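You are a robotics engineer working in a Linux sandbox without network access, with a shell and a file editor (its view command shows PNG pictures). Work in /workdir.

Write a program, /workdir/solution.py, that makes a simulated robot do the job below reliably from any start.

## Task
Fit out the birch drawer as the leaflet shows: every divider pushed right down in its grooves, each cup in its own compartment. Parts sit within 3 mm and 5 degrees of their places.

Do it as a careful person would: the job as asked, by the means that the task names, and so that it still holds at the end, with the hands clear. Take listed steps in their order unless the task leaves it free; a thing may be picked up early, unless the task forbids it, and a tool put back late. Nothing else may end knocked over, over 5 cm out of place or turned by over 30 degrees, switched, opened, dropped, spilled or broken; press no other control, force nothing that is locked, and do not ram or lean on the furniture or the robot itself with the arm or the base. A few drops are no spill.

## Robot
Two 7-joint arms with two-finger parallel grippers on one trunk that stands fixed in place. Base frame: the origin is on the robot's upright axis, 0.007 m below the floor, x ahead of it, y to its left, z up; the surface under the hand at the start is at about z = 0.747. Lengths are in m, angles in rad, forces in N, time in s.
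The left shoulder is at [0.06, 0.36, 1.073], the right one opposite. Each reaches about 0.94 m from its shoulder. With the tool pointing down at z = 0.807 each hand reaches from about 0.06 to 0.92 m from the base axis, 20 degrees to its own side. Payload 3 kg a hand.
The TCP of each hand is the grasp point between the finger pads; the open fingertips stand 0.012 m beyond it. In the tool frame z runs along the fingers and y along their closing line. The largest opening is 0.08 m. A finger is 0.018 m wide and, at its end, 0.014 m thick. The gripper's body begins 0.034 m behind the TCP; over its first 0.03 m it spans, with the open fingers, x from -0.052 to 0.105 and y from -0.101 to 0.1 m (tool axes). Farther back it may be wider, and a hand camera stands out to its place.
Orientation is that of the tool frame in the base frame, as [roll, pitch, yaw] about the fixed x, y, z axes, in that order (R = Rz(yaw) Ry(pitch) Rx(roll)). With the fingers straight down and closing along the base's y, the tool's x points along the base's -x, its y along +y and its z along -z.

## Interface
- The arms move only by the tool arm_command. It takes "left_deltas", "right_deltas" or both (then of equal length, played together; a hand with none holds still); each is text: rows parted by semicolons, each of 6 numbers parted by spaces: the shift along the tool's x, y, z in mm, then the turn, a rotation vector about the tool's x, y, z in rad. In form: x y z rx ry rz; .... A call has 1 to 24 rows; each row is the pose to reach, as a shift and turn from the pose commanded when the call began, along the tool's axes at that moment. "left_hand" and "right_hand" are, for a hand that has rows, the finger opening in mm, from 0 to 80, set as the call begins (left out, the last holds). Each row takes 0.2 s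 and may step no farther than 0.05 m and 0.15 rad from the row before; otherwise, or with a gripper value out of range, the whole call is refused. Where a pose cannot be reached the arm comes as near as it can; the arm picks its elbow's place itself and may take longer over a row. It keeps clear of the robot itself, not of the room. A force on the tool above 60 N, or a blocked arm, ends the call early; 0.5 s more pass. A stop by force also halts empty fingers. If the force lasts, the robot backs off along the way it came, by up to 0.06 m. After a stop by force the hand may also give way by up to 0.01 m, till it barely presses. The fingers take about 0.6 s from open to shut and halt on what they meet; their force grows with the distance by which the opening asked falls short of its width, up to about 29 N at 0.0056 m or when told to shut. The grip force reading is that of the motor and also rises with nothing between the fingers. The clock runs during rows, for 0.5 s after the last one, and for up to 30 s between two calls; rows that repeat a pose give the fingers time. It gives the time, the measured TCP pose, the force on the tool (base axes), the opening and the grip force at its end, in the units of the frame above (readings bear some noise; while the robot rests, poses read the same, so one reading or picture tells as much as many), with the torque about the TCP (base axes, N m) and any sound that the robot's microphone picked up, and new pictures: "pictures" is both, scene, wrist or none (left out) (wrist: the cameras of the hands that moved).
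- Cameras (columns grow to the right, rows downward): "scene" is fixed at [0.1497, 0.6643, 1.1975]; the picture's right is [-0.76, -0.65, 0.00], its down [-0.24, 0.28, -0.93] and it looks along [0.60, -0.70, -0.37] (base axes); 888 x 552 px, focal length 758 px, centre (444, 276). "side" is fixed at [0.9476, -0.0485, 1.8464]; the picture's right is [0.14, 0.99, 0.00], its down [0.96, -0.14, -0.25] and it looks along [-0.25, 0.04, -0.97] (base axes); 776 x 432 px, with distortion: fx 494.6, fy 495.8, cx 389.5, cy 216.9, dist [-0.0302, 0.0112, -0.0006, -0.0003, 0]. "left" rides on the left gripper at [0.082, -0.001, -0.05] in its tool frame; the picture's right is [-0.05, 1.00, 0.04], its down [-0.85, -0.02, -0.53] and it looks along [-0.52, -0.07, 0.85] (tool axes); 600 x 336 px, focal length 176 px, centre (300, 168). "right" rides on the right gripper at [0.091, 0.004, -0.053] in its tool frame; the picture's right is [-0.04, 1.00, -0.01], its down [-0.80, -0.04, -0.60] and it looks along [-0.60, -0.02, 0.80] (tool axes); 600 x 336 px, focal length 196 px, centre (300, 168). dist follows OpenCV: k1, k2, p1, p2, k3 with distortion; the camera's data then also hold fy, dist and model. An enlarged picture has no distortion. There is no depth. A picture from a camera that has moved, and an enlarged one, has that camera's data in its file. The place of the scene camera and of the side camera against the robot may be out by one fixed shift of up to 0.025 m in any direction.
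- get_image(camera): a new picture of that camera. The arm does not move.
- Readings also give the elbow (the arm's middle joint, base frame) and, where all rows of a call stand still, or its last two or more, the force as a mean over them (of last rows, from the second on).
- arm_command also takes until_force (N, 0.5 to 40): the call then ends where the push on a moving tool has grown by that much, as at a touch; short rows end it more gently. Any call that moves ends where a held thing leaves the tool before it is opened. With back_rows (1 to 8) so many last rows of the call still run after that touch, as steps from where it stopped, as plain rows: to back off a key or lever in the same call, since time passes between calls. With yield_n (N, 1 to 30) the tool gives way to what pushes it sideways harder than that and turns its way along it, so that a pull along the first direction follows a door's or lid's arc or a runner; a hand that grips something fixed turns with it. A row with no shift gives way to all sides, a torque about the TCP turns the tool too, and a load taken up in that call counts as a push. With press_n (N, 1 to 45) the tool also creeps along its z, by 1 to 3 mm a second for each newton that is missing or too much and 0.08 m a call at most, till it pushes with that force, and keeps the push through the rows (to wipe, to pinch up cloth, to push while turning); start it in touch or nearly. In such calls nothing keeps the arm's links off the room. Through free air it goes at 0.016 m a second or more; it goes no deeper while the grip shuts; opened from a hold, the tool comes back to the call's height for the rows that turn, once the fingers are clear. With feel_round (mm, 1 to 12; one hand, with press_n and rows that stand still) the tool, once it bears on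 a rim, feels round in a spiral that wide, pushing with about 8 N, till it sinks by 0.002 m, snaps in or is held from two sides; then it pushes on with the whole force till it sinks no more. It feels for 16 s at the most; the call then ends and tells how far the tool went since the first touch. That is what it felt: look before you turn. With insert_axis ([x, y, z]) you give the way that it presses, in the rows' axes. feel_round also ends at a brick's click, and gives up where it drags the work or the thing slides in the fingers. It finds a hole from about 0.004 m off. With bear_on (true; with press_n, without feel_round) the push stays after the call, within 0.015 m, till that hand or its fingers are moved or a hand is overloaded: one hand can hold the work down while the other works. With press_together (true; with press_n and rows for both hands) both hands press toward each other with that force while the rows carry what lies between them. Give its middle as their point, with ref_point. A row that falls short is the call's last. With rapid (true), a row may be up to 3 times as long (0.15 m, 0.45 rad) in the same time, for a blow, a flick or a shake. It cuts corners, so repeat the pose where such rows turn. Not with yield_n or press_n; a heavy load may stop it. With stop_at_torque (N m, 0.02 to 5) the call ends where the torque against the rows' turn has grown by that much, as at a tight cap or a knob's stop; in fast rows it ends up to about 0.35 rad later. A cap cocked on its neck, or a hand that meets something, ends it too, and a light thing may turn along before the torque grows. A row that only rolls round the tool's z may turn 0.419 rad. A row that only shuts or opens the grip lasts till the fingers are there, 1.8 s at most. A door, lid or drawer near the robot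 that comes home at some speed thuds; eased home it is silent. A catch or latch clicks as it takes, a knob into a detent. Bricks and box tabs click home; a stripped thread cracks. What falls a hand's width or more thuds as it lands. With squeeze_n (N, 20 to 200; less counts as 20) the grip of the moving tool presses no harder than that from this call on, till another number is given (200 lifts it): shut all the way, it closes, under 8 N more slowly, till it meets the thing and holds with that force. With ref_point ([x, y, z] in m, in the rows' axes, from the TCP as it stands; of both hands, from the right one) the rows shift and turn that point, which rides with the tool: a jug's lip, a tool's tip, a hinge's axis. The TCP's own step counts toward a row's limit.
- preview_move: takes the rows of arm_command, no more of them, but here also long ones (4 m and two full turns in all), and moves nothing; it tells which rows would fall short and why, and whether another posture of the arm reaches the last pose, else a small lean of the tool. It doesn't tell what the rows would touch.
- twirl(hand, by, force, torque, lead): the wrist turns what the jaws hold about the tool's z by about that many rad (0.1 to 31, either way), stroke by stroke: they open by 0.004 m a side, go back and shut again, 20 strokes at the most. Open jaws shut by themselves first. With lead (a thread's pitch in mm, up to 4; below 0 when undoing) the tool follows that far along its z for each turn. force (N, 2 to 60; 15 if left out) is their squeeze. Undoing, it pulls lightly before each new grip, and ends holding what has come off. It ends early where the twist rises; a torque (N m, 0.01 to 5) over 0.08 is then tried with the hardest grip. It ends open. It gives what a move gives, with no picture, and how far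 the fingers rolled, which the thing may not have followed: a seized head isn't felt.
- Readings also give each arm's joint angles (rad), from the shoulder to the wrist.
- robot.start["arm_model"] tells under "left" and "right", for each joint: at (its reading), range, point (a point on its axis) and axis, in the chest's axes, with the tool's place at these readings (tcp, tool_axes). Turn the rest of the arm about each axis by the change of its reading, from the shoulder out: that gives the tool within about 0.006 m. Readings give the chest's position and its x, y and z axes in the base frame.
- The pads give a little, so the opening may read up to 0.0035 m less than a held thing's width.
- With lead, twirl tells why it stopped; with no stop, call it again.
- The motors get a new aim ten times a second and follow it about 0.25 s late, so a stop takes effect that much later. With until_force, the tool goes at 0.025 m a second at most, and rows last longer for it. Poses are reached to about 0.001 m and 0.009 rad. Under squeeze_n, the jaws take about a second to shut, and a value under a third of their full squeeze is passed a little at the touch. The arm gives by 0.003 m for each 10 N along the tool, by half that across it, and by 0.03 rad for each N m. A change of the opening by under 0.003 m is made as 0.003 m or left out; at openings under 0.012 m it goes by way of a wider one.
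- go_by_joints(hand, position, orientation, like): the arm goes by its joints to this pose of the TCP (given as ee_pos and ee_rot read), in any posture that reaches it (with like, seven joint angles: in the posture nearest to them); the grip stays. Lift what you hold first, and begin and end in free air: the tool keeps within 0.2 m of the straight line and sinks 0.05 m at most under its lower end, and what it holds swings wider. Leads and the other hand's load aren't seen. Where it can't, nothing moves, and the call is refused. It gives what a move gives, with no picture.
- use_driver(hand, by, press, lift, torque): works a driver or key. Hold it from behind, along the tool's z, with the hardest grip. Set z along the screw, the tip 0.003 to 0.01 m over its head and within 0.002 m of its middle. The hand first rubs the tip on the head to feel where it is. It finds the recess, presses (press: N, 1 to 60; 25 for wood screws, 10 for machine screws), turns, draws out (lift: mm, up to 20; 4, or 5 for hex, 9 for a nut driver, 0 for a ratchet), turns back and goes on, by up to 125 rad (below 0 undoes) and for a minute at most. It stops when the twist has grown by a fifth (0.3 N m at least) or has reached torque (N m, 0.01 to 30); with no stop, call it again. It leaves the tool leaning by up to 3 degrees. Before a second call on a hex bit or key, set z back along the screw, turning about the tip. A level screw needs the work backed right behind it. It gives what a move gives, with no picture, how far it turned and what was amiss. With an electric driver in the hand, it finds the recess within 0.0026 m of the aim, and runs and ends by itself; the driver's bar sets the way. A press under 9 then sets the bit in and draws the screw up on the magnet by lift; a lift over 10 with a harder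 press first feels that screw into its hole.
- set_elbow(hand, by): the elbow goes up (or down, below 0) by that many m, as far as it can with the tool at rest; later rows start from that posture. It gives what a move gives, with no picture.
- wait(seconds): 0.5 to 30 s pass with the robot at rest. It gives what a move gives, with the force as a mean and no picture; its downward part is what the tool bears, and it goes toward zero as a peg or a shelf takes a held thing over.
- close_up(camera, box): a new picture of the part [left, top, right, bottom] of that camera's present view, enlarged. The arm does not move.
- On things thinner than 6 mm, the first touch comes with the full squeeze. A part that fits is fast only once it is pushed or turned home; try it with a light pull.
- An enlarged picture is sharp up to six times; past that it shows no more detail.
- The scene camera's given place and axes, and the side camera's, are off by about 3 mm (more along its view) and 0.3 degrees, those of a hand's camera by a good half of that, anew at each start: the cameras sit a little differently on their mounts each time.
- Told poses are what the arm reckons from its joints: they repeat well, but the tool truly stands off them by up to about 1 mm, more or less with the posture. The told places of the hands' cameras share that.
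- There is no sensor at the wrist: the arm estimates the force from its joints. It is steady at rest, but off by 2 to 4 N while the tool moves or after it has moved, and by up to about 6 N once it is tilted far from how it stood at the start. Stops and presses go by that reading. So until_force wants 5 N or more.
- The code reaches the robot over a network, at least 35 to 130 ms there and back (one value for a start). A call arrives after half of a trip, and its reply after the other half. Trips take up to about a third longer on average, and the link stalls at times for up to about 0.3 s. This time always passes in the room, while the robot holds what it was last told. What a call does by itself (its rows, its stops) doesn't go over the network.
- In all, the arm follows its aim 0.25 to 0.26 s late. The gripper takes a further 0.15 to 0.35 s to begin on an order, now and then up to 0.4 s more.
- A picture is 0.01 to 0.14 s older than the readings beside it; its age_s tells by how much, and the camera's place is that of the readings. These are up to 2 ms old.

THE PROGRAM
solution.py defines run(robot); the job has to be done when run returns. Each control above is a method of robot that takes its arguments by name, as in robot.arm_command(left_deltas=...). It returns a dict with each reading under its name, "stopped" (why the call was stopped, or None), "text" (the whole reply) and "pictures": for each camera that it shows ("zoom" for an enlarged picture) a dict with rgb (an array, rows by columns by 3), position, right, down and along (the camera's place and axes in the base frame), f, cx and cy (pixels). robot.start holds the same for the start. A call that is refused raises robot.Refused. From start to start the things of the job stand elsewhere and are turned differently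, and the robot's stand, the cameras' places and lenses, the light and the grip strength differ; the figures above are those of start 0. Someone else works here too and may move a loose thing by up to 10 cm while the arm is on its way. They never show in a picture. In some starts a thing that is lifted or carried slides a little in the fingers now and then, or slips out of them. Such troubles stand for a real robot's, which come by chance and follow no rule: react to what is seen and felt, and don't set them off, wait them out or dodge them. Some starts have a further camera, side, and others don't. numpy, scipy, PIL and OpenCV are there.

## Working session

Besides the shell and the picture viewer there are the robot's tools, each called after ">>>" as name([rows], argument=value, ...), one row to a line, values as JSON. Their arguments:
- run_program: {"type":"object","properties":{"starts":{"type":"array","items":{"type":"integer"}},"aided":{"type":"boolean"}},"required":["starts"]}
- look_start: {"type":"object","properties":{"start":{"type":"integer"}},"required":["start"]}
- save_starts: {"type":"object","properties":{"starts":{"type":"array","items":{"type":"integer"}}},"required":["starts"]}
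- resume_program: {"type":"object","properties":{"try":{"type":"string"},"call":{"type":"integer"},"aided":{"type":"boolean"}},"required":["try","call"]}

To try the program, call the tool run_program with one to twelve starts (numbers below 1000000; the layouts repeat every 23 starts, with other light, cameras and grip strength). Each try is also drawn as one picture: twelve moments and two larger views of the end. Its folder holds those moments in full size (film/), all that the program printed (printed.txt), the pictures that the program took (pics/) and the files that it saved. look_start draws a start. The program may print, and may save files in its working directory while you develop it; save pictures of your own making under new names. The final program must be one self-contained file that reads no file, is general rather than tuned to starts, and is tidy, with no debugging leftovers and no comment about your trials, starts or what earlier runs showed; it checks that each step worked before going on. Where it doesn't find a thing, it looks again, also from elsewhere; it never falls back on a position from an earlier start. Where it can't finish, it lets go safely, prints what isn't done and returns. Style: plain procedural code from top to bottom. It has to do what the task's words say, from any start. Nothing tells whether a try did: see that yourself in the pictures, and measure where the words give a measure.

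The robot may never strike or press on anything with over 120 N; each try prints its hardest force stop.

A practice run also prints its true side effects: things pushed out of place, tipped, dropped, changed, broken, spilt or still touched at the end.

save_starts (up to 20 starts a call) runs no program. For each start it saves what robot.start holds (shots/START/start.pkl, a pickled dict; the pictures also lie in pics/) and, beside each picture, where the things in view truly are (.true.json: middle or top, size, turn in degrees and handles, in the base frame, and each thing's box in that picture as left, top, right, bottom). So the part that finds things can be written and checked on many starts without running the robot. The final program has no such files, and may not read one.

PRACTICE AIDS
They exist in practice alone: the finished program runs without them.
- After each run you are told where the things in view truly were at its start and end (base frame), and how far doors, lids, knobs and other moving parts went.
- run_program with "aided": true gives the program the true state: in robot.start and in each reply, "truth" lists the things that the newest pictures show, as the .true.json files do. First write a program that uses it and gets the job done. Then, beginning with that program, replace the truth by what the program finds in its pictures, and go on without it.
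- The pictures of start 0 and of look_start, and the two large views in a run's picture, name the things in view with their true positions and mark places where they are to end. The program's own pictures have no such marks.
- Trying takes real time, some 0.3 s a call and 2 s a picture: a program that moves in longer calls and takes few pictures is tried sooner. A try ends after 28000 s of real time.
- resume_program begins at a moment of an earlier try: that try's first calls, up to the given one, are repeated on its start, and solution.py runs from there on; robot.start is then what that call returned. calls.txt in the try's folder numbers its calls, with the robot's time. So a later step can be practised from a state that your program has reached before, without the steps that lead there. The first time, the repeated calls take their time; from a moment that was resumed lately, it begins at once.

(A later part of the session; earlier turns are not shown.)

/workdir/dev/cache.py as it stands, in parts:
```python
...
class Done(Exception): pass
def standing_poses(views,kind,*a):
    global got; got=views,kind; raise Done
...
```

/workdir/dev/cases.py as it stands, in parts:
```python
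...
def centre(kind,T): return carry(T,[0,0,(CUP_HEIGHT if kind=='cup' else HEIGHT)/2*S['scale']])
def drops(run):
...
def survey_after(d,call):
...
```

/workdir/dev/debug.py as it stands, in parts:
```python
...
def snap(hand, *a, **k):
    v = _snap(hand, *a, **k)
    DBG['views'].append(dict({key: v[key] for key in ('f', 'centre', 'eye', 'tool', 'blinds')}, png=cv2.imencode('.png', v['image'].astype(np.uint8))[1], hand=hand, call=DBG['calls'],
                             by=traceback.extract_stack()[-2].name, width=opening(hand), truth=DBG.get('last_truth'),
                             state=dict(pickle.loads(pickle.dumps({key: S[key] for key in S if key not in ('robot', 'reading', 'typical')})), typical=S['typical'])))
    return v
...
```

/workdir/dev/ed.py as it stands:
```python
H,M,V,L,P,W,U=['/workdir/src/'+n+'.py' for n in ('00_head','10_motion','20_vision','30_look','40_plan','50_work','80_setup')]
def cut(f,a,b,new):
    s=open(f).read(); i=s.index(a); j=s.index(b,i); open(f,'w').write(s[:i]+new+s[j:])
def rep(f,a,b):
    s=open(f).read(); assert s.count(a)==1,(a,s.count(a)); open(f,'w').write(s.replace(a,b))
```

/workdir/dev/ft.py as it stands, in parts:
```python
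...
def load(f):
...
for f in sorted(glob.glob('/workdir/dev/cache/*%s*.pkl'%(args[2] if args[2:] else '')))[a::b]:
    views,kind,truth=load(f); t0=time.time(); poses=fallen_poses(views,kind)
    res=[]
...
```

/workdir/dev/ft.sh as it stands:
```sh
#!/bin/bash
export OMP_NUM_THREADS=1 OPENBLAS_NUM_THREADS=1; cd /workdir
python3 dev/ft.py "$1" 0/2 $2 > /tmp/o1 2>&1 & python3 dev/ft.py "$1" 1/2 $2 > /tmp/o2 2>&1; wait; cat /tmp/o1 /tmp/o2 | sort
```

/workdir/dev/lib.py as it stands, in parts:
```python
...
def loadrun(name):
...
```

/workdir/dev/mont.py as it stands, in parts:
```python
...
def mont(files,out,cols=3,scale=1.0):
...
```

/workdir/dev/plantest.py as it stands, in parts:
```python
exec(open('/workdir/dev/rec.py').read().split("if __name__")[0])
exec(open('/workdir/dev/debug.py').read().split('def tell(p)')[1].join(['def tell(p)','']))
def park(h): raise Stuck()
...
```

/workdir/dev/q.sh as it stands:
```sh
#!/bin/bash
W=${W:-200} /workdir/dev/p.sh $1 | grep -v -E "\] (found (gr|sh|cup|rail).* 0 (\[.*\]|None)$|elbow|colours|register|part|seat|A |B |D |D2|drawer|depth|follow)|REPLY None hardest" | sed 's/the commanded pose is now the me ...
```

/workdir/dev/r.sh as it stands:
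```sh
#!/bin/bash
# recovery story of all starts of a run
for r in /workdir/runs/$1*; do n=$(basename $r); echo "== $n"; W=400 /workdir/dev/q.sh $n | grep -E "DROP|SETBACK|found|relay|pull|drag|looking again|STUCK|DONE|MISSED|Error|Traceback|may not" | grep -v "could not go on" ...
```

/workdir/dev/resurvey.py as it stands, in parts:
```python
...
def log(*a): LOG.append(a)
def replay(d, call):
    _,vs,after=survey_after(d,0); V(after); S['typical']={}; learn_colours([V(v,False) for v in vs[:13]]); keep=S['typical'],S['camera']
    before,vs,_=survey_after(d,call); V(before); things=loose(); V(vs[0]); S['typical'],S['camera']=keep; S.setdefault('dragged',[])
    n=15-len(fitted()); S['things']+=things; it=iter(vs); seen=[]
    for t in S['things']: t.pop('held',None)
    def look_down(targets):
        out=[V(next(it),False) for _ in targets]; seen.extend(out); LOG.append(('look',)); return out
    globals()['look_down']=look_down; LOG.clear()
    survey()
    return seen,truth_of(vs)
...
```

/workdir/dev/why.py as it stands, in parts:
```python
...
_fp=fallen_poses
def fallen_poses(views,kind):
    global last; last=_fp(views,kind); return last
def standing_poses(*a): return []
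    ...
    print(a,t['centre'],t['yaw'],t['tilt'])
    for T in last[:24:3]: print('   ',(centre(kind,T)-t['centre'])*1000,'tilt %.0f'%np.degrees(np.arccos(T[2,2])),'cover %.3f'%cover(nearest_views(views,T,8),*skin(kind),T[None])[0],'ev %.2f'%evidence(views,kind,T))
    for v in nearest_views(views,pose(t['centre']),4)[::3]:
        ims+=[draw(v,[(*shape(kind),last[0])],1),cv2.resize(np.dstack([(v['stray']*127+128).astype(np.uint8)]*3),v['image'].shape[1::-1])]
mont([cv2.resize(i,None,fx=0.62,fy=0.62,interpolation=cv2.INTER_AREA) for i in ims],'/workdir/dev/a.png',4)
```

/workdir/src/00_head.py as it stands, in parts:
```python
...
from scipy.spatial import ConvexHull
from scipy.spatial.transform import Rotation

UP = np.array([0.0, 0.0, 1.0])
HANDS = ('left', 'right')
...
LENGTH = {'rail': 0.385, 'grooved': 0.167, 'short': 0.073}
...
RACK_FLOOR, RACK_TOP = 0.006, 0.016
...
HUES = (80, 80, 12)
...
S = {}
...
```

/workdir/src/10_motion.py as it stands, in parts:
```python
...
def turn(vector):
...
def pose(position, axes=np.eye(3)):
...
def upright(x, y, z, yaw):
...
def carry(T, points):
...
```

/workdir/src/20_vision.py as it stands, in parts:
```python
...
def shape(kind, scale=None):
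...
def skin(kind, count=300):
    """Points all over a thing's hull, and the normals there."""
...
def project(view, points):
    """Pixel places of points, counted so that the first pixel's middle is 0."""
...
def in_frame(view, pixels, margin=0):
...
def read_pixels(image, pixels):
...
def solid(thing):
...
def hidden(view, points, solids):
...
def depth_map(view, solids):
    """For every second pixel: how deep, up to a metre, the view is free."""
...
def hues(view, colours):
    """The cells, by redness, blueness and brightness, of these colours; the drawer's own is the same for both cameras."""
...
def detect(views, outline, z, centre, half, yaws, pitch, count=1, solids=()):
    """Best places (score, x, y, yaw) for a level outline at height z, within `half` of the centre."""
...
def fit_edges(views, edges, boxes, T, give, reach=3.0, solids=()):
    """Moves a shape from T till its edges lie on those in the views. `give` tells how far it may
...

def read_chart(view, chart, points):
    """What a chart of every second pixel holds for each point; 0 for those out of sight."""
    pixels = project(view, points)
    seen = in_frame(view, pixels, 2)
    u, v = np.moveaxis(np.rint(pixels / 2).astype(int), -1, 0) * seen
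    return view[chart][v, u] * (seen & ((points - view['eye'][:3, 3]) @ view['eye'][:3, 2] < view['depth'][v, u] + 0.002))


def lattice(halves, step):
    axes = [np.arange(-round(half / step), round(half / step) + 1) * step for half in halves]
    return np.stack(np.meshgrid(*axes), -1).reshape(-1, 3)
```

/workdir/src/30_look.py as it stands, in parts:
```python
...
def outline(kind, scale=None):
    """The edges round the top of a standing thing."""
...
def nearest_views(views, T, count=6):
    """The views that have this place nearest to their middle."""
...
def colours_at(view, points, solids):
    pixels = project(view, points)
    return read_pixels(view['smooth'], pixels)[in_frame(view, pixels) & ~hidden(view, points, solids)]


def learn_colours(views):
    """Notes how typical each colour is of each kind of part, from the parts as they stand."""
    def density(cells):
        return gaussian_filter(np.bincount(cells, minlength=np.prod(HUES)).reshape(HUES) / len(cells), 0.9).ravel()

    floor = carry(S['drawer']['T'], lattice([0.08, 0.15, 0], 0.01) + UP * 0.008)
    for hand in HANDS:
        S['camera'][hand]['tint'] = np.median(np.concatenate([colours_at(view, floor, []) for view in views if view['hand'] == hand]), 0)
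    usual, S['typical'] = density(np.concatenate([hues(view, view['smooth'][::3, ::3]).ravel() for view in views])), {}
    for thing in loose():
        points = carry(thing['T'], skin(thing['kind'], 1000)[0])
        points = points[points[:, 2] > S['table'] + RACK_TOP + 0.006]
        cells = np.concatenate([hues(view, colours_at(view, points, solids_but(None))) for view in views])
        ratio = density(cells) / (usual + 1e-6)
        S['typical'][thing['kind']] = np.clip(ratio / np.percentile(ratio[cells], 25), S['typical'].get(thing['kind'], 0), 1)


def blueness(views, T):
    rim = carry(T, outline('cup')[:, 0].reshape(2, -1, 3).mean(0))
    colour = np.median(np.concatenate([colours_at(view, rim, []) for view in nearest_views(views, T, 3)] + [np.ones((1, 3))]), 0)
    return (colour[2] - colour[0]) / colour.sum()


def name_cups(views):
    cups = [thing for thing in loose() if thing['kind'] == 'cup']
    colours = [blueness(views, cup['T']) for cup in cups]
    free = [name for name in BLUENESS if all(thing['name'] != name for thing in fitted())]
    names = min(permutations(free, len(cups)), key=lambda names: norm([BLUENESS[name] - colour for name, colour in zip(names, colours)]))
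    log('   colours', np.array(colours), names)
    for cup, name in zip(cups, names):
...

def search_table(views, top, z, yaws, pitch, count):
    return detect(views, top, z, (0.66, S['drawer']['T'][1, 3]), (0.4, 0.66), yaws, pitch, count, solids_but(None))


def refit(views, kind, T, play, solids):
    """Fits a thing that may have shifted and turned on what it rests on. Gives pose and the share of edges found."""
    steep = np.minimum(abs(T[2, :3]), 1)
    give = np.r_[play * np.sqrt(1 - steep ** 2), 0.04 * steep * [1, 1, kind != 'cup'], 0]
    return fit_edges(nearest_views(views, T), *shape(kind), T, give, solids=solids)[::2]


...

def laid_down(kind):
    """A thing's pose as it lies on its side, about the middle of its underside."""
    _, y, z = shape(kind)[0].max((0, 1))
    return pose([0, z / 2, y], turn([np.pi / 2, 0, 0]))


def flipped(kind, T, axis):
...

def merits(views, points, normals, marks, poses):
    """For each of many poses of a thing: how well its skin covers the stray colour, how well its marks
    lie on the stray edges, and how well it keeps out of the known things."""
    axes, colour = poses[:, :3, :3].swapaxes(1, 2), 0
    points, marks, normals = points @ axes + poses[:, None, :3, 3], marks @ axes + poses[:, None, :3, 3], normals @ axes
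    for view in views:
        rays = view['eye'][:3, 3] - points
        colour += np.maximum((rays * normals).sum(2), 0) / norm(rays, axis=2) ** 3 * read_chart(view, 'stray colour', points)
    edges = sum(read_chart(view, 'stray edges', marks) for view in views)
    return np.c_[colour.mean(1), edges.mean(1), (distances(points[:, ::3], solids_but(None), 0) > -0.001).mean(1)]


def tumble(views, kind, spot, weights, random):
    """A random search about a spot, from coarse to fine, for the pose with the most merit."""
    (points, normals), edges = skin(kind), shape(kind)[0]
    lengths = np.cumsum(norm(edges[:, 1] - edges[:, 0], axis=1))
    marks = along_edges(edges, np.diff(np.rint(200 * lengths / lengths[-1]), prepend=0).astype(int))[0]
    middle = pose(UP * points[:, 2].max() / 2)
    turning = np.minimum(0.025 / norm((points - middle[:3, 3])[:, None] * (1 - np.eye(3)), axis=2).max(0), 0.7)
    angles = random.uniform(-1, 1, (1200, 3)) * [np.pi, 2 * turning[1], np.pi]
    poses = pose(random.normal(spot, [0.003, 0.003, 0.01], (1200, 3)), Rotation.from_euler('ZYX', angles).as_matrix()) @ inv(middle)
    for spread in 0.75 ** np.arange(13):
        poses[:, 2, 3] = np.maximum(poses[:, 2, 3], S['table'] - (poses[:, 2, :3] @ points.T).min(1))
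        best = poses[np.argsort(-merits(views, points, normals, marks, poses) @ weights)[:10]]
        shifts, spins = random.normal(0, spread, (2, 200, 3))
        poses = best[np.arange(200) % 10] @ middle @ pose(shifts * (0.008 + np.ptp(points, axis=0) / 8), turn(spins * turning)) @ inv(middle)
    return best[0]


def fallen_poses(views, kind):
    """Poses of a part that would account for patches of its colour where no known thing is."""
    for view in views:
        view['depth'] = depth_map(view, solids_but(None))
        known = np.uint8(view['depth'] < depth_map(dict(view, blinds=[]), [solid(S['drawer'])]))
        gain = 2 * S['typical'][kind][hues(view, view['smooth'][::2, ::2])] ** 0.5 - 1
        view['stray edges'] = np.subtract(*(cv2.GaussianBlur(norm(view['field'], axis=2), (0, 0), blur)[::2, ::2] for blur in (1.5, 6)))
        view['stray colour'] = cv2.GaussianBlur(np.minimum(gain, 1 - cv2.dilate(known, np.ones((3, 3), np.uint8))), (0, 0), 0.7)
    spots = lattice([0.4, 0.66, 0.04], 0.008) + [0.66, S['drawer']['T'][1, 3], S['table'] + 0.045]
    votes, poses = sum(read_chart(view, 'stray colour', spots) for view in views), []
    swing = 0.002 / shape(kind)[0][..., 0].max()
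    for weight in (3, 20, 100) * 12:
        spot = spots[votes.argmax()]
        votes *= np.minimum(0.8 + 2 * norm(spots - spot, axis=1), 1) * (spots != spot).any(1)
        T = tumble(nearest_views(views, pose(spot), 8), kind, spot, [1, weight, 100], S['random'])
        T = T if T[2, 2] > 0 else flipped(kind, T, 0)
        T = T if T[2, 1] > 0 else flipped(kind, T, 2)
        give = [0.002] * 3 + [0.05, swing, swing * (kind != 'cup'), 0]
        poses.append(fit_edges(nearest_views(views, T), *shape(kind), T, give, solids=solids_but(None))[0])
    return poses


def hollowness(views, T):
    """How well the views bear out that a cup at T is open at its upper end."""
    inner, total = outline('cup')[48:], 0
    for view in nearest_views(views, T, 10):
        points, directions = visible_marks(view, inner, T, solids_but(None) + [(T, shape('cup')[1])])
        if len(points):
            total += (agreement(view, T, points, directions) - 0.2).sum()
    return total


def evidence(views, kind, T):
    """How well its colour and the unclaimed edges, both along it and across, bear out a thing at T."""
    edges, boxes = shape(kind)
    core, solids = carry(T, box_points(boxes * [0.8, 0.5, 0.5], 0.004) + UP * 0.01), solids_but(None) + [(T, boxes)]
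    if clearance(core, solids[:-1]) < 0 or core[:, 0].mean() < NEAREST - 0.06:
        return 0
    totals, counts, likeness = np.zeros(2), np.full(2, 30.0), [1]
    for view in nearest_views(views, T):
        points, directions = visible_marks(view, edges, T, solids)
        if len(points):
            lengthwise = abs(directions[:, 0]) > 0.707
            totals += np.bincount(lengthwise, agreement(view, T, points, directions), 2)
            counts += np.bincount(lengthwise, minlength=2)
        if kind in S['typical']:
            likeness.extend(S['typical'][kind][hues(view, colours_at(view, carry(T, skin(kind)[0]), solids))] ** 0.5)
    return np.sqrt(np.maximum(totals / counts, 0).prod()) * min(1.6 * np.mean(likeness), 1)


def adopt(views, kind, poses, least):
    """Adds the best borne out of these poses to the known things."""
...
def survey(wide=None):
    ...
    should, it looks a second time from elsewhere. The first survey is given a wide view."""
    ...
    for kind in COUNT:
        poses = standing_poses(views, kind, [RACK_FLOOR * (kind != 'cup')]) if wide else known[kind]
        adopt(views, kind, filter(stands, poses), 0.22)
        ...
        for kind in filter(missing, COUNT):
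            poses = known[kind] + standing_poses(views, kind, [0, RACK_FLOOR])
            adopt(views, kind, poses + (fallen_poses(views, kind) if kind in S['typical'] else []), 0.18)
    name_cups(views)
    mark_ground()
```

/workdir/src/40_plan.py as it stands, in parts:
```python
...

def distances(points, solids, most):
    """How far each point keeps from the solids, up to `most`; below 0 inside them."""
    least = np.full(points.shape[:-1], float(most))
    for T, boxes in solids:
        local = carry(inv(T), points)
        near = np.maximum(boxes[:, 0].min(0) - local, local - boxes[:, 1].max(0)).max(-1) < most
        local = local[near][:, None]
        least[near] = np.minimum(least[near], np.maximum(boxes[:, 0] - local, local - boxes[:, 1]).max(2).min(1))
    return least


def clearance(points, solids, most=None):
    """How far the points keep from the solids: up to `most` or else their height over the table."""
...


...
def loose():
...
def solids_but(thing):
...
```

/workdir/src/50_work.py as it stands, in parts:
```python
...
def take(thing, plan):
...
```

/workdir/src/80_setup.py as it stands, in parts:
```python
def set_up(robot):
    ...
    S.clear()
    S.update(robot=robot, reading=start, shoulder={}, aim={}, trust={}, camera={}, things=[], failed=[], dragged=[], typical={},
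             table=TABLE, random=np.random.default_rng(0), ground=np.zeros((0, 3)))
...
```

```bash
cd /workdir; N=16 W=110 dev/r.sh 044
```

```text
== 044_start161
[37] rail relay left cost 7.4 span 9 [53.7 0. 36.67] pitch -0.40 roll 0.10
[43] DROP rail [0.68 0.06 0.9 ]
[48] SETBACK [(' rail', [0.634, 0.002, 0.799], 92.0, 9)]
== 044_start162
[37] pull 0.08
[53] rail relay right cost 7.7 span 11 [-0. 0. 38.46] pitch -0.20 roll 0.40
[59] DROP rail [0.9 -0.14 0.89]
[64] SETBACK [(' rail', [0.881, -0.143, 0.764], 89.0, 0)]
[139] rail relay right cost 5.4 span 11 [0. 0. 38.46] pitch -0.00 roll 0.30
[234] DROP grooved [0.66 0.05 0.89]
[239] SETBACK [('grooved', [0.659, -0.025, 0.809], 166.0, 16)]
[311] found grooved 0.42 [652.29 -24.26 786.43] 166 16 [6.71 -0.74]
[311] grooved relay left cost 1.1 span 11 [21.54 0. 38.46] pitch -0.00 roll 0.00
[417] DONE
== 044_start163
[37] rail relay right cost 12.3 span 10 [-158.39 0. 40.11] pitch -0.00 roll 0.20
[44] DROP rail [0.63 -0.11 0.89]
[49] SETBACK [(' rail', [0.604, 0.036, 0.789], 89.0, 90)]
[118] found rail 0.48 [626.33 35.74 788.69] -91 89 [-22.33 0.26]
[118] rail relay right cost 0.1 span 45 [-58.14 8.51 22.56] pitch -0.00 roll 0.00
[156] MISSED THE GROOVE
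[249] DROP grooved [0.68 0.33 0.89]
[254] SETBACK [('grooved', [0.678, 0.244, 0.783], 160.0, 0)]
[352] DONE
== 044_start164
[37] rail relay left cost 7.6 span 10 [55.9 0. 38.37] pitch -0.10 roll 0.20
[43] DROP rail [0.65 0.08 0.88]
[48] SETBACK [(' rail', [0.587, 0.017, 0.779], 91.0, 90)]
== 044_start165
[50] DROP rail [0.82 -0.25 0.89]
[55] SETBACK [(' rail', [0.829, -0.256, 0.743], 87.0, 90)]
== 044_start166
[37] rail relay right cost 5.4 span 9 [-0. 0. 37.17] pitch -0.20 roll 0.20
[44] DROP rail [0.87 -0.13 0.89]
[49] SETBACK [(' rail', [0.839, -0.126, 0.765], 83.0, 0)]
== 044_start167
[37] rail relay left cost 6.9 span 10 [58.32 0. 40.25] pitch -0.30 roll 0.10
[43] DROP rail [0.83 0.02 0.89]
[48] SETBACK [(' rail', [0.782, -0.044, 0.749], 94.0, 90)]
== 044_start168
[37] rail relay right cost 10.9 span 10 [-152.01 0. 33.3 ] pitch -0.20 roll 0.10
[44] DROP rail [0.74 -0.14 0.9 ]
[49] SETBACK [(' rail', [0.675, 0.021, 0.76], 81.0, 90)]
[119] found rail 0.45 [696.98 16.94 760.5 ] -99 89 [-21.98 4.06]
[119] rail relay left cost 0.9 span 43 [55.8 9.89 21.65] pitch 0.20 roll 0.00
[173] DROP grooved [0.68 0.23 0.9 ]
[178] SETBACK [('grooved', [0.676, 0.135, 0.789], 160.0, 100)]
[245] found grooved 0.41 [683.06 155.25 793.35] -20 101 [-7.06 -20.25]
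[245] grooved relay left cost 0.0 span 43 [55.8 8.31 21.65] pitch 0.00 roll 0.00
[365] DONE
== 044_start169
[37] rail relay right cost 10.1 span 11 [-145.1 0. 43.01] pitch -0.30 roll 0.05
[44] DROP rail [0.86 -0.15 0.85]
[49] SETBACK [(' rail', [0.894, -0.006, 0.772], 78.0, 0)]
== 044_start170
[37] rail relay left cost 11.8 span 10 [164.12 0. 36.74] pitch -0.40 roll 0.10
[43] DROP rail [0.87 0.15 0.85]
[48] SETBACK [(' rail', [0.873, 0.001, 0.775], 94.0, 14)]
[121] found rail 0.39 [879.91 1.22 752.83] -86 16 [-6.91 -0.22]
[121] rail relay left cost 7.6 span 10 [-101.8 0. 45.74] pitch -0.00 roll 0.00
[166] DROP grooved [0.6 0.1 0.9]
[171] SETBACK [('grooved', [0.62, 0.085, 0.786], 174.0, 90)]
[241] found grooved 0.47 [617.31 61.87 786.57] 174 90 [2.69 23.13]
[241] grooved relay right cost 0.2 span 47 [60.25 8.69 23.37] pitch 0.00 roll 0.00
[363] DONE
== 044_start171
[37] rail relay left cost 11.1 span 10 [159.26 0. 35.36] pitch -0.40 roll 0.05
[43] DROP rail [0.86 0.18 0.84]
[48] SETBACK [(' rail', [0.844, 0.013, 0.745], 97.0, 112)]
rail: it is not seen
[119] SETBACK [(' rail', [0.844, 0.013, 0.745], 97.0, 112)]
rail: it is not seen
[189] SETBACK [(' rail', [0.844, 0.013, 0.745], 97.0, 112)]
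rail: it is not seen
[258] SETBACK [(' rail', [0.844, 0.013, 0.745], 97.0, 112)]
rail: it is not seen
[328] SETBACK [(' rail', [0.844, 0.013, 0.745], 97.0, 112)]
rail: it is not seen
[398] SETBACK [(' rail', [0.844, 0.013, 0.745], 97.0, 112)]
rail: it is not seen
[467] SETBACK [(' rail', [0.844, 0.013, 0.745], 97.0, 112)]
[536] STUCK the rail could not be fitted
== 044_start172
[37] pull 0.08
[51] rail relay right cost 13.6 span 11 [-191.51 0. 37.88] pitch -0.40 roll 0.15
[57] DROP rail [0.87 -0.11 0.86]
[62] SETBACK [(' rail', [0.869, 0.091, 0.752], 78.0, 90)]
[131] found rail 0.49 [893.69 85.86 752.16] -102 90 [19.31 -5.86]
[131] pull 0.07268217760891044
[146] drag left [-0.04 -0.01 0. ] 0.0 0.4
[225] found rail 0.49 [808.22 85.14 752.92] 78 91 [22.78 -5.14]
[225] rail relay right cost 3.8 span 48 [-61.71 12.15 23.94] pitch 0.70 roll 0.00
[376] DROP grooved [0.66 0.38 0.9 ]
[381] SETBACK [('grooved', [0.682, 0.35, 0.788], 173.0, 0)]
[502] DONE
```

```bash
cd /workdir; free -m; cat /sys/fs/cgroup/memory.max /sys/fs/cgroup/memory.events 2>/dev/null; nproc; for k in 161 164 165 166 167 169 162 163 168 170 171 172; do r=runs/044_start$k; echo $k $(ls $r | tr '\n' ' ') $(stat -c %y $r/solution.py | cut -c12-19) $(stat -c %y $r/printed.txt | cut -c12-19) $(ls -t $r/pics 2>/dev/null | head -1) $(stat -c %y $r/pics/$(ls -t $r/pics | head -1) | cut -c12-19) first $(stat -c %y $r/pics/$(ls -tr $r/pics | head -1) | cut -c12-19); done; tail -3 runs/044_start161/printed.txt | cut -c1-200; tail -2 runs/044_start161/calls.txt | cut -c1-200
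```

```text
               total        used        free      shared  buff/cache   available
Mem:            3984         379        3333          13         510        3605
Swap:              0           0           0
2
161 pics printed.txt solution.py 21:53:52 21:58:46 000_left.json 00:00:00 first 00:00:00
164 pics printed.txt solution.py 21:53:51 21:58:44 000_left.json 00:00:00 first 00:00:00
165 pics printed.txt solution.py 21:53:53 21:59:05 000_left.json 00:00:00 first 00:00:00
166 pics printed.txt solution.py 21:53:51 21:58:52 000_left.json 00:00:00 first 00:00:00
167 pics printed.txt solution.py 21:54:19 21:59:34 000_left.json 00:00:00 first 00:00:00
169 pics printed.txt solution.py 21:54:19 21:59:34 000_left.json 00:00:00 first 00:00:00
162 calls.txt data.pkl film film.png pics printed.txt solution.py 21:54:45 22:31:12 000_left.json 00:00:00 first 00:00:00
163 calls.txt data.pkl film film.png pics printed.txt solution.py 21:54:45 22:28:19 000_left.json 00:00:00 first 00:00:00
168 calls.txt data.pkl film film.png pics printed.txt solution.py 21:54:45 22:30:38 000_left.json 00:00:00 first 00:00:00
170 calls.txt data.pkl film film.png pics printed.txt solution.py 21:54:19 22:30:01 000_left.json 00:00:00 first 00:00:00
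171 calls.txt data.pkl film film.png pics printed.txt solution.py 21:54:20 22:39:03 000_left.json 00:00:00 first 00:00:00
172 calls.txt data.pkl film film.png pics printed.txt solution.py 21:54:46 22:36:05 000_left.json 00:00:00 first 00:00:00
[82]    hollow 17.866338785139913 0.8275529770144225
[82]    found cup 0.38 [ 943.31 -441.46  747.04] -0 0 [ 0.69 -0.54]
[119]    follow [ 0.17 -0.11 -0.    0.    0.    0.05] 0.86tail: cannot open 'runs/044_start161/calls.txt' for reading: No such file or directory
```

```bash
cd /workdir; python3 - <<'P'
s=open('/workdir/dev/why.py').read()
s=s.replace("global last; last=_fp(views,kind); return last","global last; last=sorted([(evidence(views,kind,T),T) for T in _fp(views,kind)],key=lambda x:-x[0]); return [T for _,T in last]")
i=s.index("    for T in last[:24:3]"); j=s.index("    for v in nearest")
s=s[:i]+"    for e,T in last[:5]: print('   ',((centre(kind,T)-t['centre'])*1000).round(),'tilt %.0f'%np.degrees(np.arccos(T[2,2])),'ev %.2f'%e)\n"+s[j:]
s=s.replace("last[0])","last[0][1])").replace("v['stray']","v['stray colour']").replace("4)[::3]","4)")
open('/workdir/dev/why.py','w').write(s)
P
OMP_NUM_THREADS=1 python3 dev/why.py 044_start171:43:rail
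```

```text
044_start171:43:rail [0.844, 0.013, 0.745] 97.0 112
    [-534. -615.   97.] tilt 66 ev 0.01
    [-553. -688.   60.] tilt 84 ev 0.01
    [ -28. -215.   50.] tilt 30 ev 0.01
    [-547. -655.   73.] tilt 55 ev 0.01
    [-547. -681.   82.] tilt 34 ev 0.01
```

View /workdir/dev/a.png

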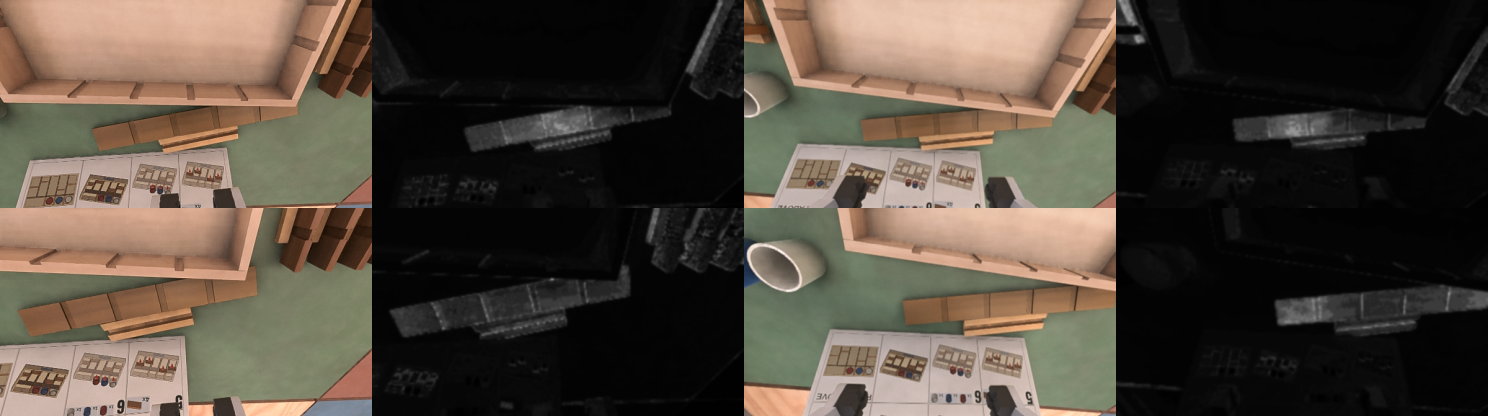

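```bash
cd /workdir; cat > dev/truepose.py <<'P'
__name__='x'
exec(open('/workdir/dev/resurvey.py').read())
def feat(vs,pts,sol):
    x=np.concatenate([np.log((colours_at(v,pts,sol)+1)/S['camera'][v['hand']]['tint'])@np.array([[25,0,1],[-25,-25,1],[0,25,1]]) for v in vs]); return np.median(x,0).round(1)
for run in sys.argv[1:]:
    d=loadrun(run)
    for call,kind in drops(run):
        if kind=='cup': continue
        _,vs,after=survey_after(d,0); V(after); first=[V(v,False) for v in vs[:13]]; learn_colours(first); keep=S['camera']
        th=[t for t in loose() if t['kind']==kind][0]; p,n=skin(kind,1000); P=carry(th['T'],p)
        a,b=feat(first,P[n[:,2]>.5],solids_but(None)),feat(first,P[(n[:,2]<.5)&(p[:,2]>0.016)],solids_but(None))
        _,vs,after=survey_after(d,call); V(after); S['camera']=keep
        f=[t for t in loose() if t['kind']==kind and t['T'][2,2]<.6]
        if run.endswith('171'): f=[dict(T=upright(.844,.013,.745,np.radians(97+180))@pose([0,0,0],turn([np.radians(-68),0,0]))@pose(-UP*.0225))]
        if f: print(run[-3:],kind,'top',a,'side',b,'fallen',feat([V(v,False) for v in vs[:13]],carry(f[0]['T'],p),solids_but(None)+[(f[0]['T'],shape(kind)[1])]))
P
export OMP_NUM_THREADS=1; python3 dev/truepose.py 044_start171 044_start172 044_start170 044_start168 044_start163 043_start140 >/tmp/o1 2>&1 & python3 dev/truepose.py 042_start{138,139,140,141,142,149} > /tmp/o2 2>&1; wait; cat /tmp/o1 /tmp/o2
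```

```text
171 rail top [ 4.1 -6.6 -2.4] side [  5.  -12.9  -4.2] fallen [ 3.4 -4.8 -2.1]
172 rail top [ 4.2  0.2 -2.2] side [ 7.2 -3.4 -4.1] fallen [ 5.1 -0.5 -2.2]
170 grooved top [ 3.5 -3.9 -1.9] side [ 3.7 -7.2 -3.8] fallen [ 3.9 -3.8 -2.3]
168 rail top [ 3.8  0.7 -2. ] side [ 6.  -4.1 -4. ] fallen [ 4.7 -0.6 -2.1]
168 grooved top [ 4.5 -4.2 -2.5] side [ 5.2 -9.2 -4.7] fallen [ 4.4 -3.4 -2.7]
163 rail top [ 4.2 -0.3 -2. ] side [ 6.  -6.7 -3.8] fallen [ 4.7 -0.8 -1.7]
140 rail top [ 4.8  2.3 -1.6] side [ 6.9 -0.4 -3.1] fallen [ 5.8  1.9 -1.4]
140 grooved top [ 7.4  0.1 -1.7] side [ 8.3 -3.1 -3.9] fallen [ 8.2 -0.2 -1.8]
139 rail top [ 3.4 -0.1 -1.8] side [ 5.2 -6.  -3.7] fallen [ 3.9 -1.6 -1.9]
139 short top [ 4.9 -6.2 -1.2] side [  6.5 -14.1  -3.4] fallen [ 6.1 -8.9 -2.1]
140 rail top [ 5.   2.3 -1.6] side [ 6.9 -0.4 -3. ] fallen [ 5.8  1.5 -1.3]
140 grooved top [ 7.5  0.2 -1.6] side [ 8.2 -3.  -3.8] fallen [ 4.5 -2.7 -2.2]
142 short top [ 7.8 -4.3 -1.3] side [  9.5 -12.2  -3.7] fallen [ 8.4 -5.  -1.7]
149 grooved top [ 5.7  0.5 -1.5] side [ 6.9 -3.  -3.3] fallen [ 6.1  0.6 -1.7]
149 short top [ 6.5 -1.8 -0.3] side [ 9.  -6.1 -2.6] fallen [10.1 -5.4 -2.1]
```

```bash
cd /workdir; cat > /tmp/e.py <<'P'
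exec(open('/workdir/dev/ed.py').read())
cut(P,"def distances(","def clearance(",'''def distances(points, solids, most):
    """How far each point keeps from the solids, up to `most`; below 0 inside them."""
    least = np.full(len(points), float(most))
    for T, boxes in solids:
        local, (low, high) = T[:3, :3].T @ points.T + inv(T)[:3, 3:], boxes.transpose(1, 2, 0)[..., None]
        near = np.maximum(low.min(1) - local, local - high.max(1)).max(0) < most
        local = local.compress(near, 1)[:, None]
        least[near] = np.minimum(least[near], np.maximum(low - local, local - high).max(0).min(0))
    return least


''')
cut(V,"def read_chart(","def lattice(",'''def read_chart(view, chart, points):
    """What a chart of every second pixel holds for each point, given in the camera's axes; 0 for those out of sight."""
    depth, (rows, columns) = np.maximum(points[..., 2, :], 1e-4), view['depth'].shape
    u, v = ((points[..., k, :] / depth * view['f'] + view['centre'][k]).astype(int) // 2 for k in (0, 1))
    seen = (u >= 0) & (u < columns) & (v >= 0) & (v < rows)
    cells = (v * columns + u) * seen
    return view[chart].take(cells) * (seen & (depth < view['depth'].take(cells) + 0.002))


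''')
cut(L,"def merits(","def tumble(",'''def merits(views, points, normals, marks, poses):
    """For each of many poses of a thing: how well its skin covers the stray colour, how well its marks
    lie on the stray edges, and how well it keeps out of the known things."""
    planes = np.c_[normals, -(normals * points).sum(1)].T
    skin_points, edge_points = (np.c_[group, np.ones(len(group))].T for group in (points, marks))
    colour = edges = 0
    for view in views:
        seen_at, eyes = (inv(view['eye']) @ poses)[:, :3], inv(poses) @ view['eye'][:, 3]
        areas = np.maximum(eyes @ planes, 0) / cdist(eyes[:, :3], points) ** 3
        colour += (areas * read_chart(view, 'stray colour', seen_at @ skin_points)).mean(1)
        edges += read_chart(view, 'stray edges', seen_at @ edge_points).mean(1)
    outside = distances((poses[:, :3] @ skin_points[:, ::3]).swapaxes(1, 2).reshape(-1, 3), solids_but(None), 0) > -0.001
    return np.c_[colour, edges, outside.reshape(len(poses), -1).mean(1)]


''')
rep(H,"from scipy.spatial.transform","from scipy.spatial.distance import cdist\nfrom scipy.spatial.transform")
rep(L,"read_chart(view, 'stray colour', spots)","read_chart(view, 'stray colour', carry(inv(view['eye']), spots).T)")
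cut(L,"    for thing in loose():\n        points = carry(thing['T'], skin(","def blueness(",'''    for thing in loose():
        kind, (points, normals) = thing['kind'], skin(thing['kind'], 1000)
        for face in (normals[:, 2] > 0.5, points[:, 2] > RACK_TOP):
            cells = np.concatenate([hues(view, colours_at(view, carry(thing['T'], points[face]), solids_but(None))) for view in views])
            ratio = density(cells) / (usual + 1e-6) + 1e-6
            S['typical'][kind] = np.clip(1 + np.log(ratio / np.median(ratio[cells])) / SOFT, S['typical'].get(kind, -1), 1)
SOFT = 2.3

''')
rep(L,"reshape(HUES) / len(cells), 0.9)","reshape(HUES) / len(cells), [1.1, 1.1, 0.7])")
rep(L,"Notes how typical each colour is of each kind of part, from","Notes how typical, from -1 to 1, each colour is of each kind of part, by")
rep(L,"2 * S['typical'][kind][hues(view, view['smooth'][::2, ::2])] ** 0.5 - 1","S['typical'][kind][hues(view, view['smooth'][::2, ::2])]")
rep(L,"solids))] ** 0.5)","solids))])")
rep(L,"* min(1.6 * np.mean(likeness), 1)","* min(0.7 * (1 + np.mean(likeness)), 1)")
rep(L,"""            poses = known[kind] + standing_poses(views, kind, [0, RACK_FLOOR])
            adopt(views, kind, poses + (fallen_poses(views, kind) if kind in S['typical'] else []), 0.18)
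""","""            poses = fallen_poses(views, kind) if kind in S['typical'] else []
            adopt(views, kind, known[kind] + poses + (standing_poses(views, kind) if kind == 'cup' or not poses else []), 0.18)
""")
rep(L,"standing_poses(views, kind, [RACK_FLOOR * (kind != 'cup')])","standing_poses(views, kind)")
cut(L,"def search_table(","def refit(","")
cut(L,"def standing_poses(","def laid_down(",'''def standing_poses(views, kind):
    top, floor = outline(kind), S['table'] + RACK_FLOOR * S['scale'] * (kind != 'cup')
    yaws = [0] if kind == 'cup' else np.arange(0, np.pi, 0.0045 / LENGTH[kind])
    places = detect(views, top, floor + top[0, 0, 2], (0.66, S['drawer']['T'][1, 3]), (0.4, 0.66), yaws, 0.002, 24, solids_but(None))
    return [refit(views, kind, upright(x, y, floor, yaw), 0.002, solids_but(None))[0] for _, x, y, yaw in places]


''')
P
python3 /tmp/e.py
python3 - <<'P'
s=open('/workdir/dev/cache.py').read()
s=s.replace("def standing_poses(views,kind,*a):","def fallen_poses(views,kind,*a):")
open('/workdir/dev/cache.py','w').write(s)
s=open('/workdir/dev/ft.py').read()
s=s.replace("views,kind,truth=load(f);","views,kind,truth=load(f); S['random']=np.random.default_rng(1);")
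open('/workdir/dev/ft.py','w').write(s)
P
export OMP_NUM_THREADS=1 OPENBLAS_NUM_THREADS=1; (python3 dev/cache.py 042_start{141,140,142} 044_start{162,163,168} 043_start140 > /tmp/o1 2>&1 &  python3 dev/cache.py 042_start{138,139,149} 044_start{170,171,172} >/tmp/o2 2>&1; wait); cat /tmp/o1 /tmp/o2; ls dev/cache | wc -l
```

```text
29
```

```bash
cd /workdir; dev/ft.sh 0
```

```text
138_182  grooved  ev 0.16 err 228.3 tilt -32 good  0 near 0.00 far 0.16 20s
138_43   rail     ev 0.30 err   0.6 tilt   1 good  7 near 0.23 far 0.01 21s
138_552  short    ev 0.50 err   0.2 tilt  -0 good  4 near 0.14 far 0.15 17s
139_226  grooved  ev 0.46 err   1.3 tilt  -0 good  6 near 0.20 far 0.32 20s
139_59   rail     ev 0.56 err   1.4 tilt  -1 good 13 near 0.33 far 0.07 21s
139_646  short    ev 0.42 err   1.9 tilt  -0 good  5 near 0.25 far 0.28 20s
140_399  grooved  ev 0.50 err   0.6 tilt  -0 good 20 near 0.31 far 0.15 18s
140_431  grooved  ev 0.37 err   1.1 tilt  -0 good  9 near 0.17 far 0.15 20s
140_44   rail     ev 0.45 err   0.6 tilt  -1 good 36 near 0.00 far 0.00 24s
140_44   rail     ev 0.52 err   0.5 tilt  -1 good  8 near 0.38 far 0.00 20s
141_83   rail     ev 0.17 err   9.6 tilt  -3 good  2 near 0.17 far 0.00 20s
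142_200  grooved  ev 0.47 err   1.6 tilt  -1 good 17 near 0.30 far 0.18 18s
142_50   rail     ev 0.45 err   0.7 tilt   0 good 18 near 0.26 far 0.35 24s
142_527  short    ev 0.54 err   0.6 tilt  -0 good 33 near 0.00 far 0.03 18s
142_978  cup      ev 0.41 err   3.0 tilt   1 good 13 near 0.14 far 0.08 18s
149_466  grooved  ev 0.45 err   1.3 tilt  -1 good 18 near 0.00 far 0.05 21s
149_57   rail     ev 0.42 err   1.5 tilt  -1 good  9 near 0.27 far 0.05 19s
149_842  short    ev 0.40 err   0.3 tilt  -1 good 10 near 0.37 far 0.06 20s
162_234  grooved  ev 0.42 err   0.8 tilt   0 good 18 near 0.00 far 0.05 20s
162_59   rail     ev 0.49 err   1.5 tilt   0 good 10 near 0.32 far 0.21 20s
163_249  grooved  ev 0.26 err 287.1 tilt  36 good  0 near 0.03 far 0.26 18s
163_44   rail     ev 0.48 err   0.3 tilt  -1 good 25 near 0.22 far 0.00 22s
168_173  grooved  ev 0.40 err   1.2 tilt  -1 good 14 near 0.11 far 0.19 20s
168_44   rail     ev 0.45 err   1.2 tilt  -1 good 27 near 0.32 far 0.00 24s
170_166  grooved  ev 0.47 err   0.6 tilt  -0 good  8 near 0.00 far 0.13 21s
170_43   rail     ev 0.40 err   0.4 tilt   0 good 15 near 0.33 far 0.27 21s
171_43   rail     ev 0.50 err   1.3 tilt   1 good 18 near 0.08 far 0.11 19s
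172_376  grooved  ev 0.48 err   0.7 tilt   0 good 22 near 0.26 far 0.05 19s
172_57   rail     ev 0.49 err   1.3 tilt  -0 good 13 near 0.24 far 0.00 20s
```

```bash
cd /workdir; cat > /tmp/t.py <<'P'
import sys; sys.argv=['','0','0/1','nothing']
exec(open('/workdir/dev/ft.py').read())
ims=[]
for f,c in (('042_start138_182',[0.658,0.143,0.789]),('044_start163_249',[0.678, 0.244, 0.783])):
    views,kind,truth=load('/workdir/dev/cache/%s.pkl'%f); S['random']=np.random.default_rng(1); seeds=[]
    def tumble(views,kind,spot,*a): seeds.append(spot); return pose(spot)
    fallen_poses(views,kind)
    spots = lattice([0.4, 0.66, 0.04], 0.008) + [0.66, S['drawer']['T'][1, 3], S['table'] + 0.045]
    votes=sum(read_chart(view, 'stray colour', carry(inv(view['eye']), spots).T) for view in views).reshape(165,101,11).max(2)
    im=cv2.resize(np.dstack([(votes*255/votes.max()).clip(0,255).astype(np.uint8)]*3),None,fx=3,fy=3); print(votes.max())
    for p,col in [(s,(0,0,255)) for s in seeds]+[(c,(0,255,0))]: cv2.circle(im,tuple(((p-spots[0])[:2]/0.008*3+1).astype(int).tolist()),3,col,1)
    ims.append(cv2.resize(im.swapaxes(0,1).copy(),(600,336)))
    v=nearest_views(views,pose(c),2)[0]; ims+=[bgr(v),cv2.resize(np.dstack([(v['stray colour']*127+128).astype(np.uint8)]*3),v['image'].shape[1::-1])]
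mont([cv2.resize(i,None,fx=0.8,fy=0.8,interpolation=cv2.INTER_AREA) for i in ims],'/workdir/dev/a.png',3)
P
python3 /tmp/t.py
```

```text
11.64729700514894
13.955306707373268
```

View /workdir/dev/a.png

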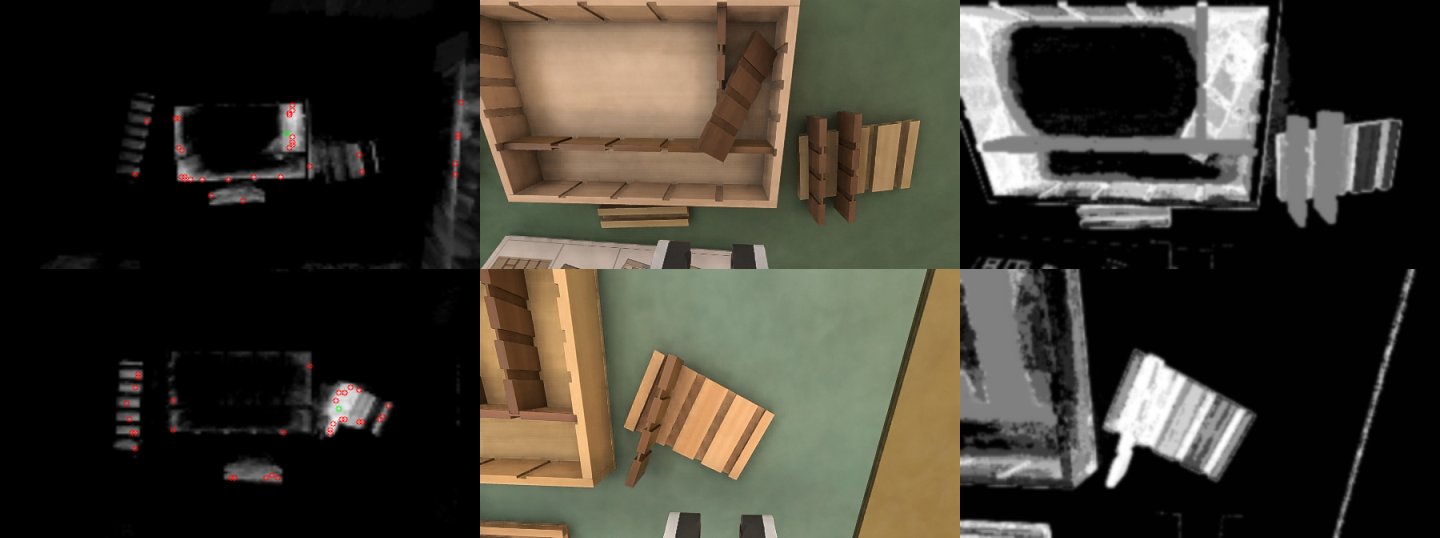

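```bash
cd /workdir; cat > /tmp/e.py <<'P'
exec(open('/workdir/dev/ed.py').read())
cut(L,"def learn_colours(","def blueness(",'''def learn_colours(views):
    """Notes the colours of the tops and of the sides of the parts as they stand."""
    floor = carry(S['drawer']['T'], lattice([0.08, 0.15, 0], 0.01) + UP * 0.008)
    for hand in HANDS:
        S['camera'][hand]['tint'] = np.median(np.concatenate([colours_at(view, floor, []) for view in views if view['hand'] == hand]), 0)
    for thing in loose():
        points, normals = skin(thing['kind'], 1000)
        for face, inset in ((normals[:, 2] > 0.5, [1, 0.6, 1]), ((normals[:, 2] < 0.5) & (points[:, 2] > RACK_TOP), 1)):
            cells = []
            for view in views:
                eye = carry(inv(thing['T']), view['eye'][:3, 3])
                facing = points[face & (normals @ eye > 0.35 * norm(eye))] * inset
                cells.extend(hues(view, colours_at(view, carry(thing['T'], facing), solids_but(None))))
            if len(cells) > 30:
                S['hues'].setdefault(thing['kind'], []).append(np.array(cells))


def weigh_colours(views):
    """Works out how typical each colour is of each kind of part in these views: 0 at best, falling with the odds."""
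    def density(cells):
        return gaussian_filter(np.bincount(cells, minlength=np.prod(HUES)).reshape(HUES) / len(cells), [1.1, 1.1, 0.7]).ravel()

    usual = density(np.concatenate([hues(view, view['smooth'][::3, ::3]).ravel() for view in views]))
    for kind, samples in S['hues'].items():
        odds = [np.log(density(cells) / (usual + 1e-6) + 1e-6) for cells in samples]
        S['typical'][kind] = np.clip(np.max([each - np.median(each[cells]) for each, cells in zip(odds, samples)], 0), -6, 0)


''')
rep(L,"""    pixels = project(view, points)
    return read_pixels(view['smooth'], pixels)[in_frame(view, pixels) & ~hidden(view, points, solids)]
""","""    pixels = project(view, points)
    u, v = np.rint(pixels[in_frame(view, pixels) & ~hidden(view, points, solids)]).astype(int).T
    return view['smooth'][v, u]
""")
cut(L,"def fallen_poses(","def hollowness(",'''def chart_strays(view, kind, tolerance):
    """Charts the edges, and the patches of a part's colour, that no known thing accounts for."""
    if 'depth' not in view:
        view['depth'] = depth_map(view, solids_but(None))
        view['known'] = cv2.dilate(np.uint8(view['depth'] < depth_map(dict(view, blinds=[]), [solid(S['drawer'])])), None)
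    gain = np.clip(1 + S['typical'][kind][hues(view, view['smooth'][::2, ::2])] / tolerance, -1, 1 - view['known'])
    view['stray colour'] = cv2.GaussianBlur(gain, (0, 0), 0.7)
    view['stray edges'] = np.subtract(*(cv2.GaussianBlur(norm(view['field'], axis=2), (0, 0), blur)[::2, ::2] for blur in (1.5, 6)))


def fallen_poses(views, kind):
    """Poses of a part, in any attitude, that would account for stray colour and edges."""
    spots = lattice([0.4, 0.66, 0.04], 0.008) + [0.66, S['drawer']['T'][1, 3], S['table'] + 0.045]
    swing, poses = 0.002 / shape(kind)[0][..., 0].max(), []
    for tolerance in (1.0, 2.5):
        votes = 0
        for view in views:
            chart_strays(view, kind, tolerance)
            votes += read_chart(view, 'stray colour', carry(inv(view['eye']), spots).T)
        for weight in (3, 20, 100) * 9:
            spot = spots[votes.argmax()]
            votes *= np.minimum(0.85 + 2 * norm(spots - spot, axis=1), 1) * (spots != spot).any(1)
            T = tumble(nearest_views(views, pose(spot), 8), kind, spot, [1, weight, 100], S['random'])
            T = T if T[2, 2] > 0 else flipped(kind, T, 0)
            T = T if T[2, 1] > 0 else flipped(kind, T, 2)
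            give = [0.002] * 3 + [0.05, swing, swing * (kind != 'cup'), 0]
            poses.append(fit_edges(nearest_views(views, T), *shape(kind), T, give, solids=solids_but(None))[0])
    return poses


''')
rep(L,"np.full(2, 30.0), [1]","np.full(2, 30.0), [0]")
rep(L,"* min(0.7 * (1 + np.mean(likeness)), 1)","* np.interp(np.mean(likeness), [-5, -0.5], [0, 1])")
rep(L,"        learn_colours(views)\n","        learn_colours(views)\n    weigh_colours(views)\n")
rep(U,"typical={},","hues={}, typical={},")
P
python3 /tmp/e.py
python3 - <<'P'
s=open('/workdir/dev/resurvey.py').read()
s=s.replace("S['typical']={}; learn","S['hues']={}; learn").replace("keep=S['typical'],","keep=S['hues'],").replace("S['typical'],S['camera']=keep;","S['hues'],S['camera']=keep; S['typical']={}; S['random']=np.random.default_rng(0);")
open('/workdir/dev/resurvey.py','w').write(s)
s=open('/workdir/dev/debug.py').read()
s=s.replace("'reading', 'typical')})), typical=S['typical'])","'reading', 'typical', 'hues')})), typical={}, hues=S['hues'])")
open('/workdir/dev/debug.py','w').write(s)
P
export OMP_NUM_THREADS=1 OPENBLAS_NUM_THREADS=1; (python3 dev/cache.py 042_start{141,140,142} 044_start{162,163,168} 043_start140 > /tmp/o1 2>&1 &  python3 dev/cache.py 042_start{138,139,149} 044_start{170,171,172} >/tmp/o2 2>&1; wait); cat /tmp/o1 /tmp/o2; ls dev/cache | wc -l
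```

```text
29
```

```bash
cd /workdir; dev/ft.sh 0 | sed 's/  */ /g'
```

```text
138_182 grooved ev 0.30 err 1.1 tilt -0 good 6 near 0.04 far 0.09 34s
138_43 rail ev 0.29 err 0.7 tilt 1 good 29 near 0.24 far 0.15 34s
138_552 short ev 0.50 err 0.2 tilt -1 good 33 near 0.18 far 0.04 26s
139_226 grooved ev 0.46 err 0.8 tilt -1 good 16 near 0.23 far 0.22 33s
139_59 rail ev 0.53 err 1.4 tilt -1 good 18 near 0.35 far 0.04 34s
139_646 short ev 0.38 err 2.0 tilt -0 good 20 near 0.24 far 0.05 31s
140_399 grooved ev 0.50 err 0.6 tilt -0 good 54 near 0.00 far 0.00 28s
140_431 grooved ev 0.28 err 1.1 tilt -0 good 43 near 0.17 far 0.01 34s
140_44 rail ev 0.42 err 0.6 tilt -1 good 47 near 0.28 far 0.00 39s
140_44 rail ev 0.48 err 0.5 tilt -1 good 9 near 0.38 far 0.08 32s
141_83 rail ev 0.23 err 4.2 tilt -15 good 1 near 0.23 far 0.02 32s
142_200 grooved ev 0.46 err 1.6 tilt -1 good 50 near 0.14 far 0.00 32s
142_50 rail ev 0.35 err 0.7 tilt 0 good 23 near 0.21 far 0.24 35s
142_527 short ev 0.53 err 0.9 tilt -0 good 53 near 0.26 far 0.00 26s
142_978 cup ev 0.37 err 1.4 tilt -0 good 25 near 0.09 far 0.07 26s
149_466 grooved ev 0.45 err 1.2 tilt -1 good 42 near 0.00 far 0.05 34s
149_57 rail ev 0.11 err 670.9 tilt 54 good 0 near 0.07 far 0.11 29s
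149_842 short ev 0.34 err 0.6 tilt -1 good 6 near 0.27 far 0.12 32s
162_234 grooved ev 0.31 err 0.8 tilt 0 good 52 near 0.00 far 0.00 32s
162_59 rail ev 0.41 err 1.5 tilt 0 good 9 near 0.17 far 0.08 32s
163_249 grooved ev 0.42 err 1.1 tilt 0 good 14 near 0.00 far 0.06 31s
163_44 rail ev 0.46 err 0.3 tilt -1 good 50 near 0.00 far 0.36 38s
168_173 grooved ev 0.40 err 1.1 tilt -1 good 41 near 0.01 far 0.03 34s
168_44 rail ev 0.37 err 1.2 tilt -1 good 17 near 0.25 far 0.04 36s
170_166 grooved ev 0.47 err 0.6 tilt -0 good 17 near 0.18 far 0.27 31s
170_43 rail ev 0.26 err 0.6 tilt 1 good 4 near 0.24 far 0.12 26s
171_43 rail ev 0.38 err 1.4 tilt 0 good 14 near 0.09 far 0.06 25s
172_376 grooved ev 0.38 err 0.7 tilt 0 good 53 near 0.17 far 0.00 25s
172_57 rail ev 0.45 err 1.3 tilt -1 good 17 near 0.31 far 0.07 28s
```

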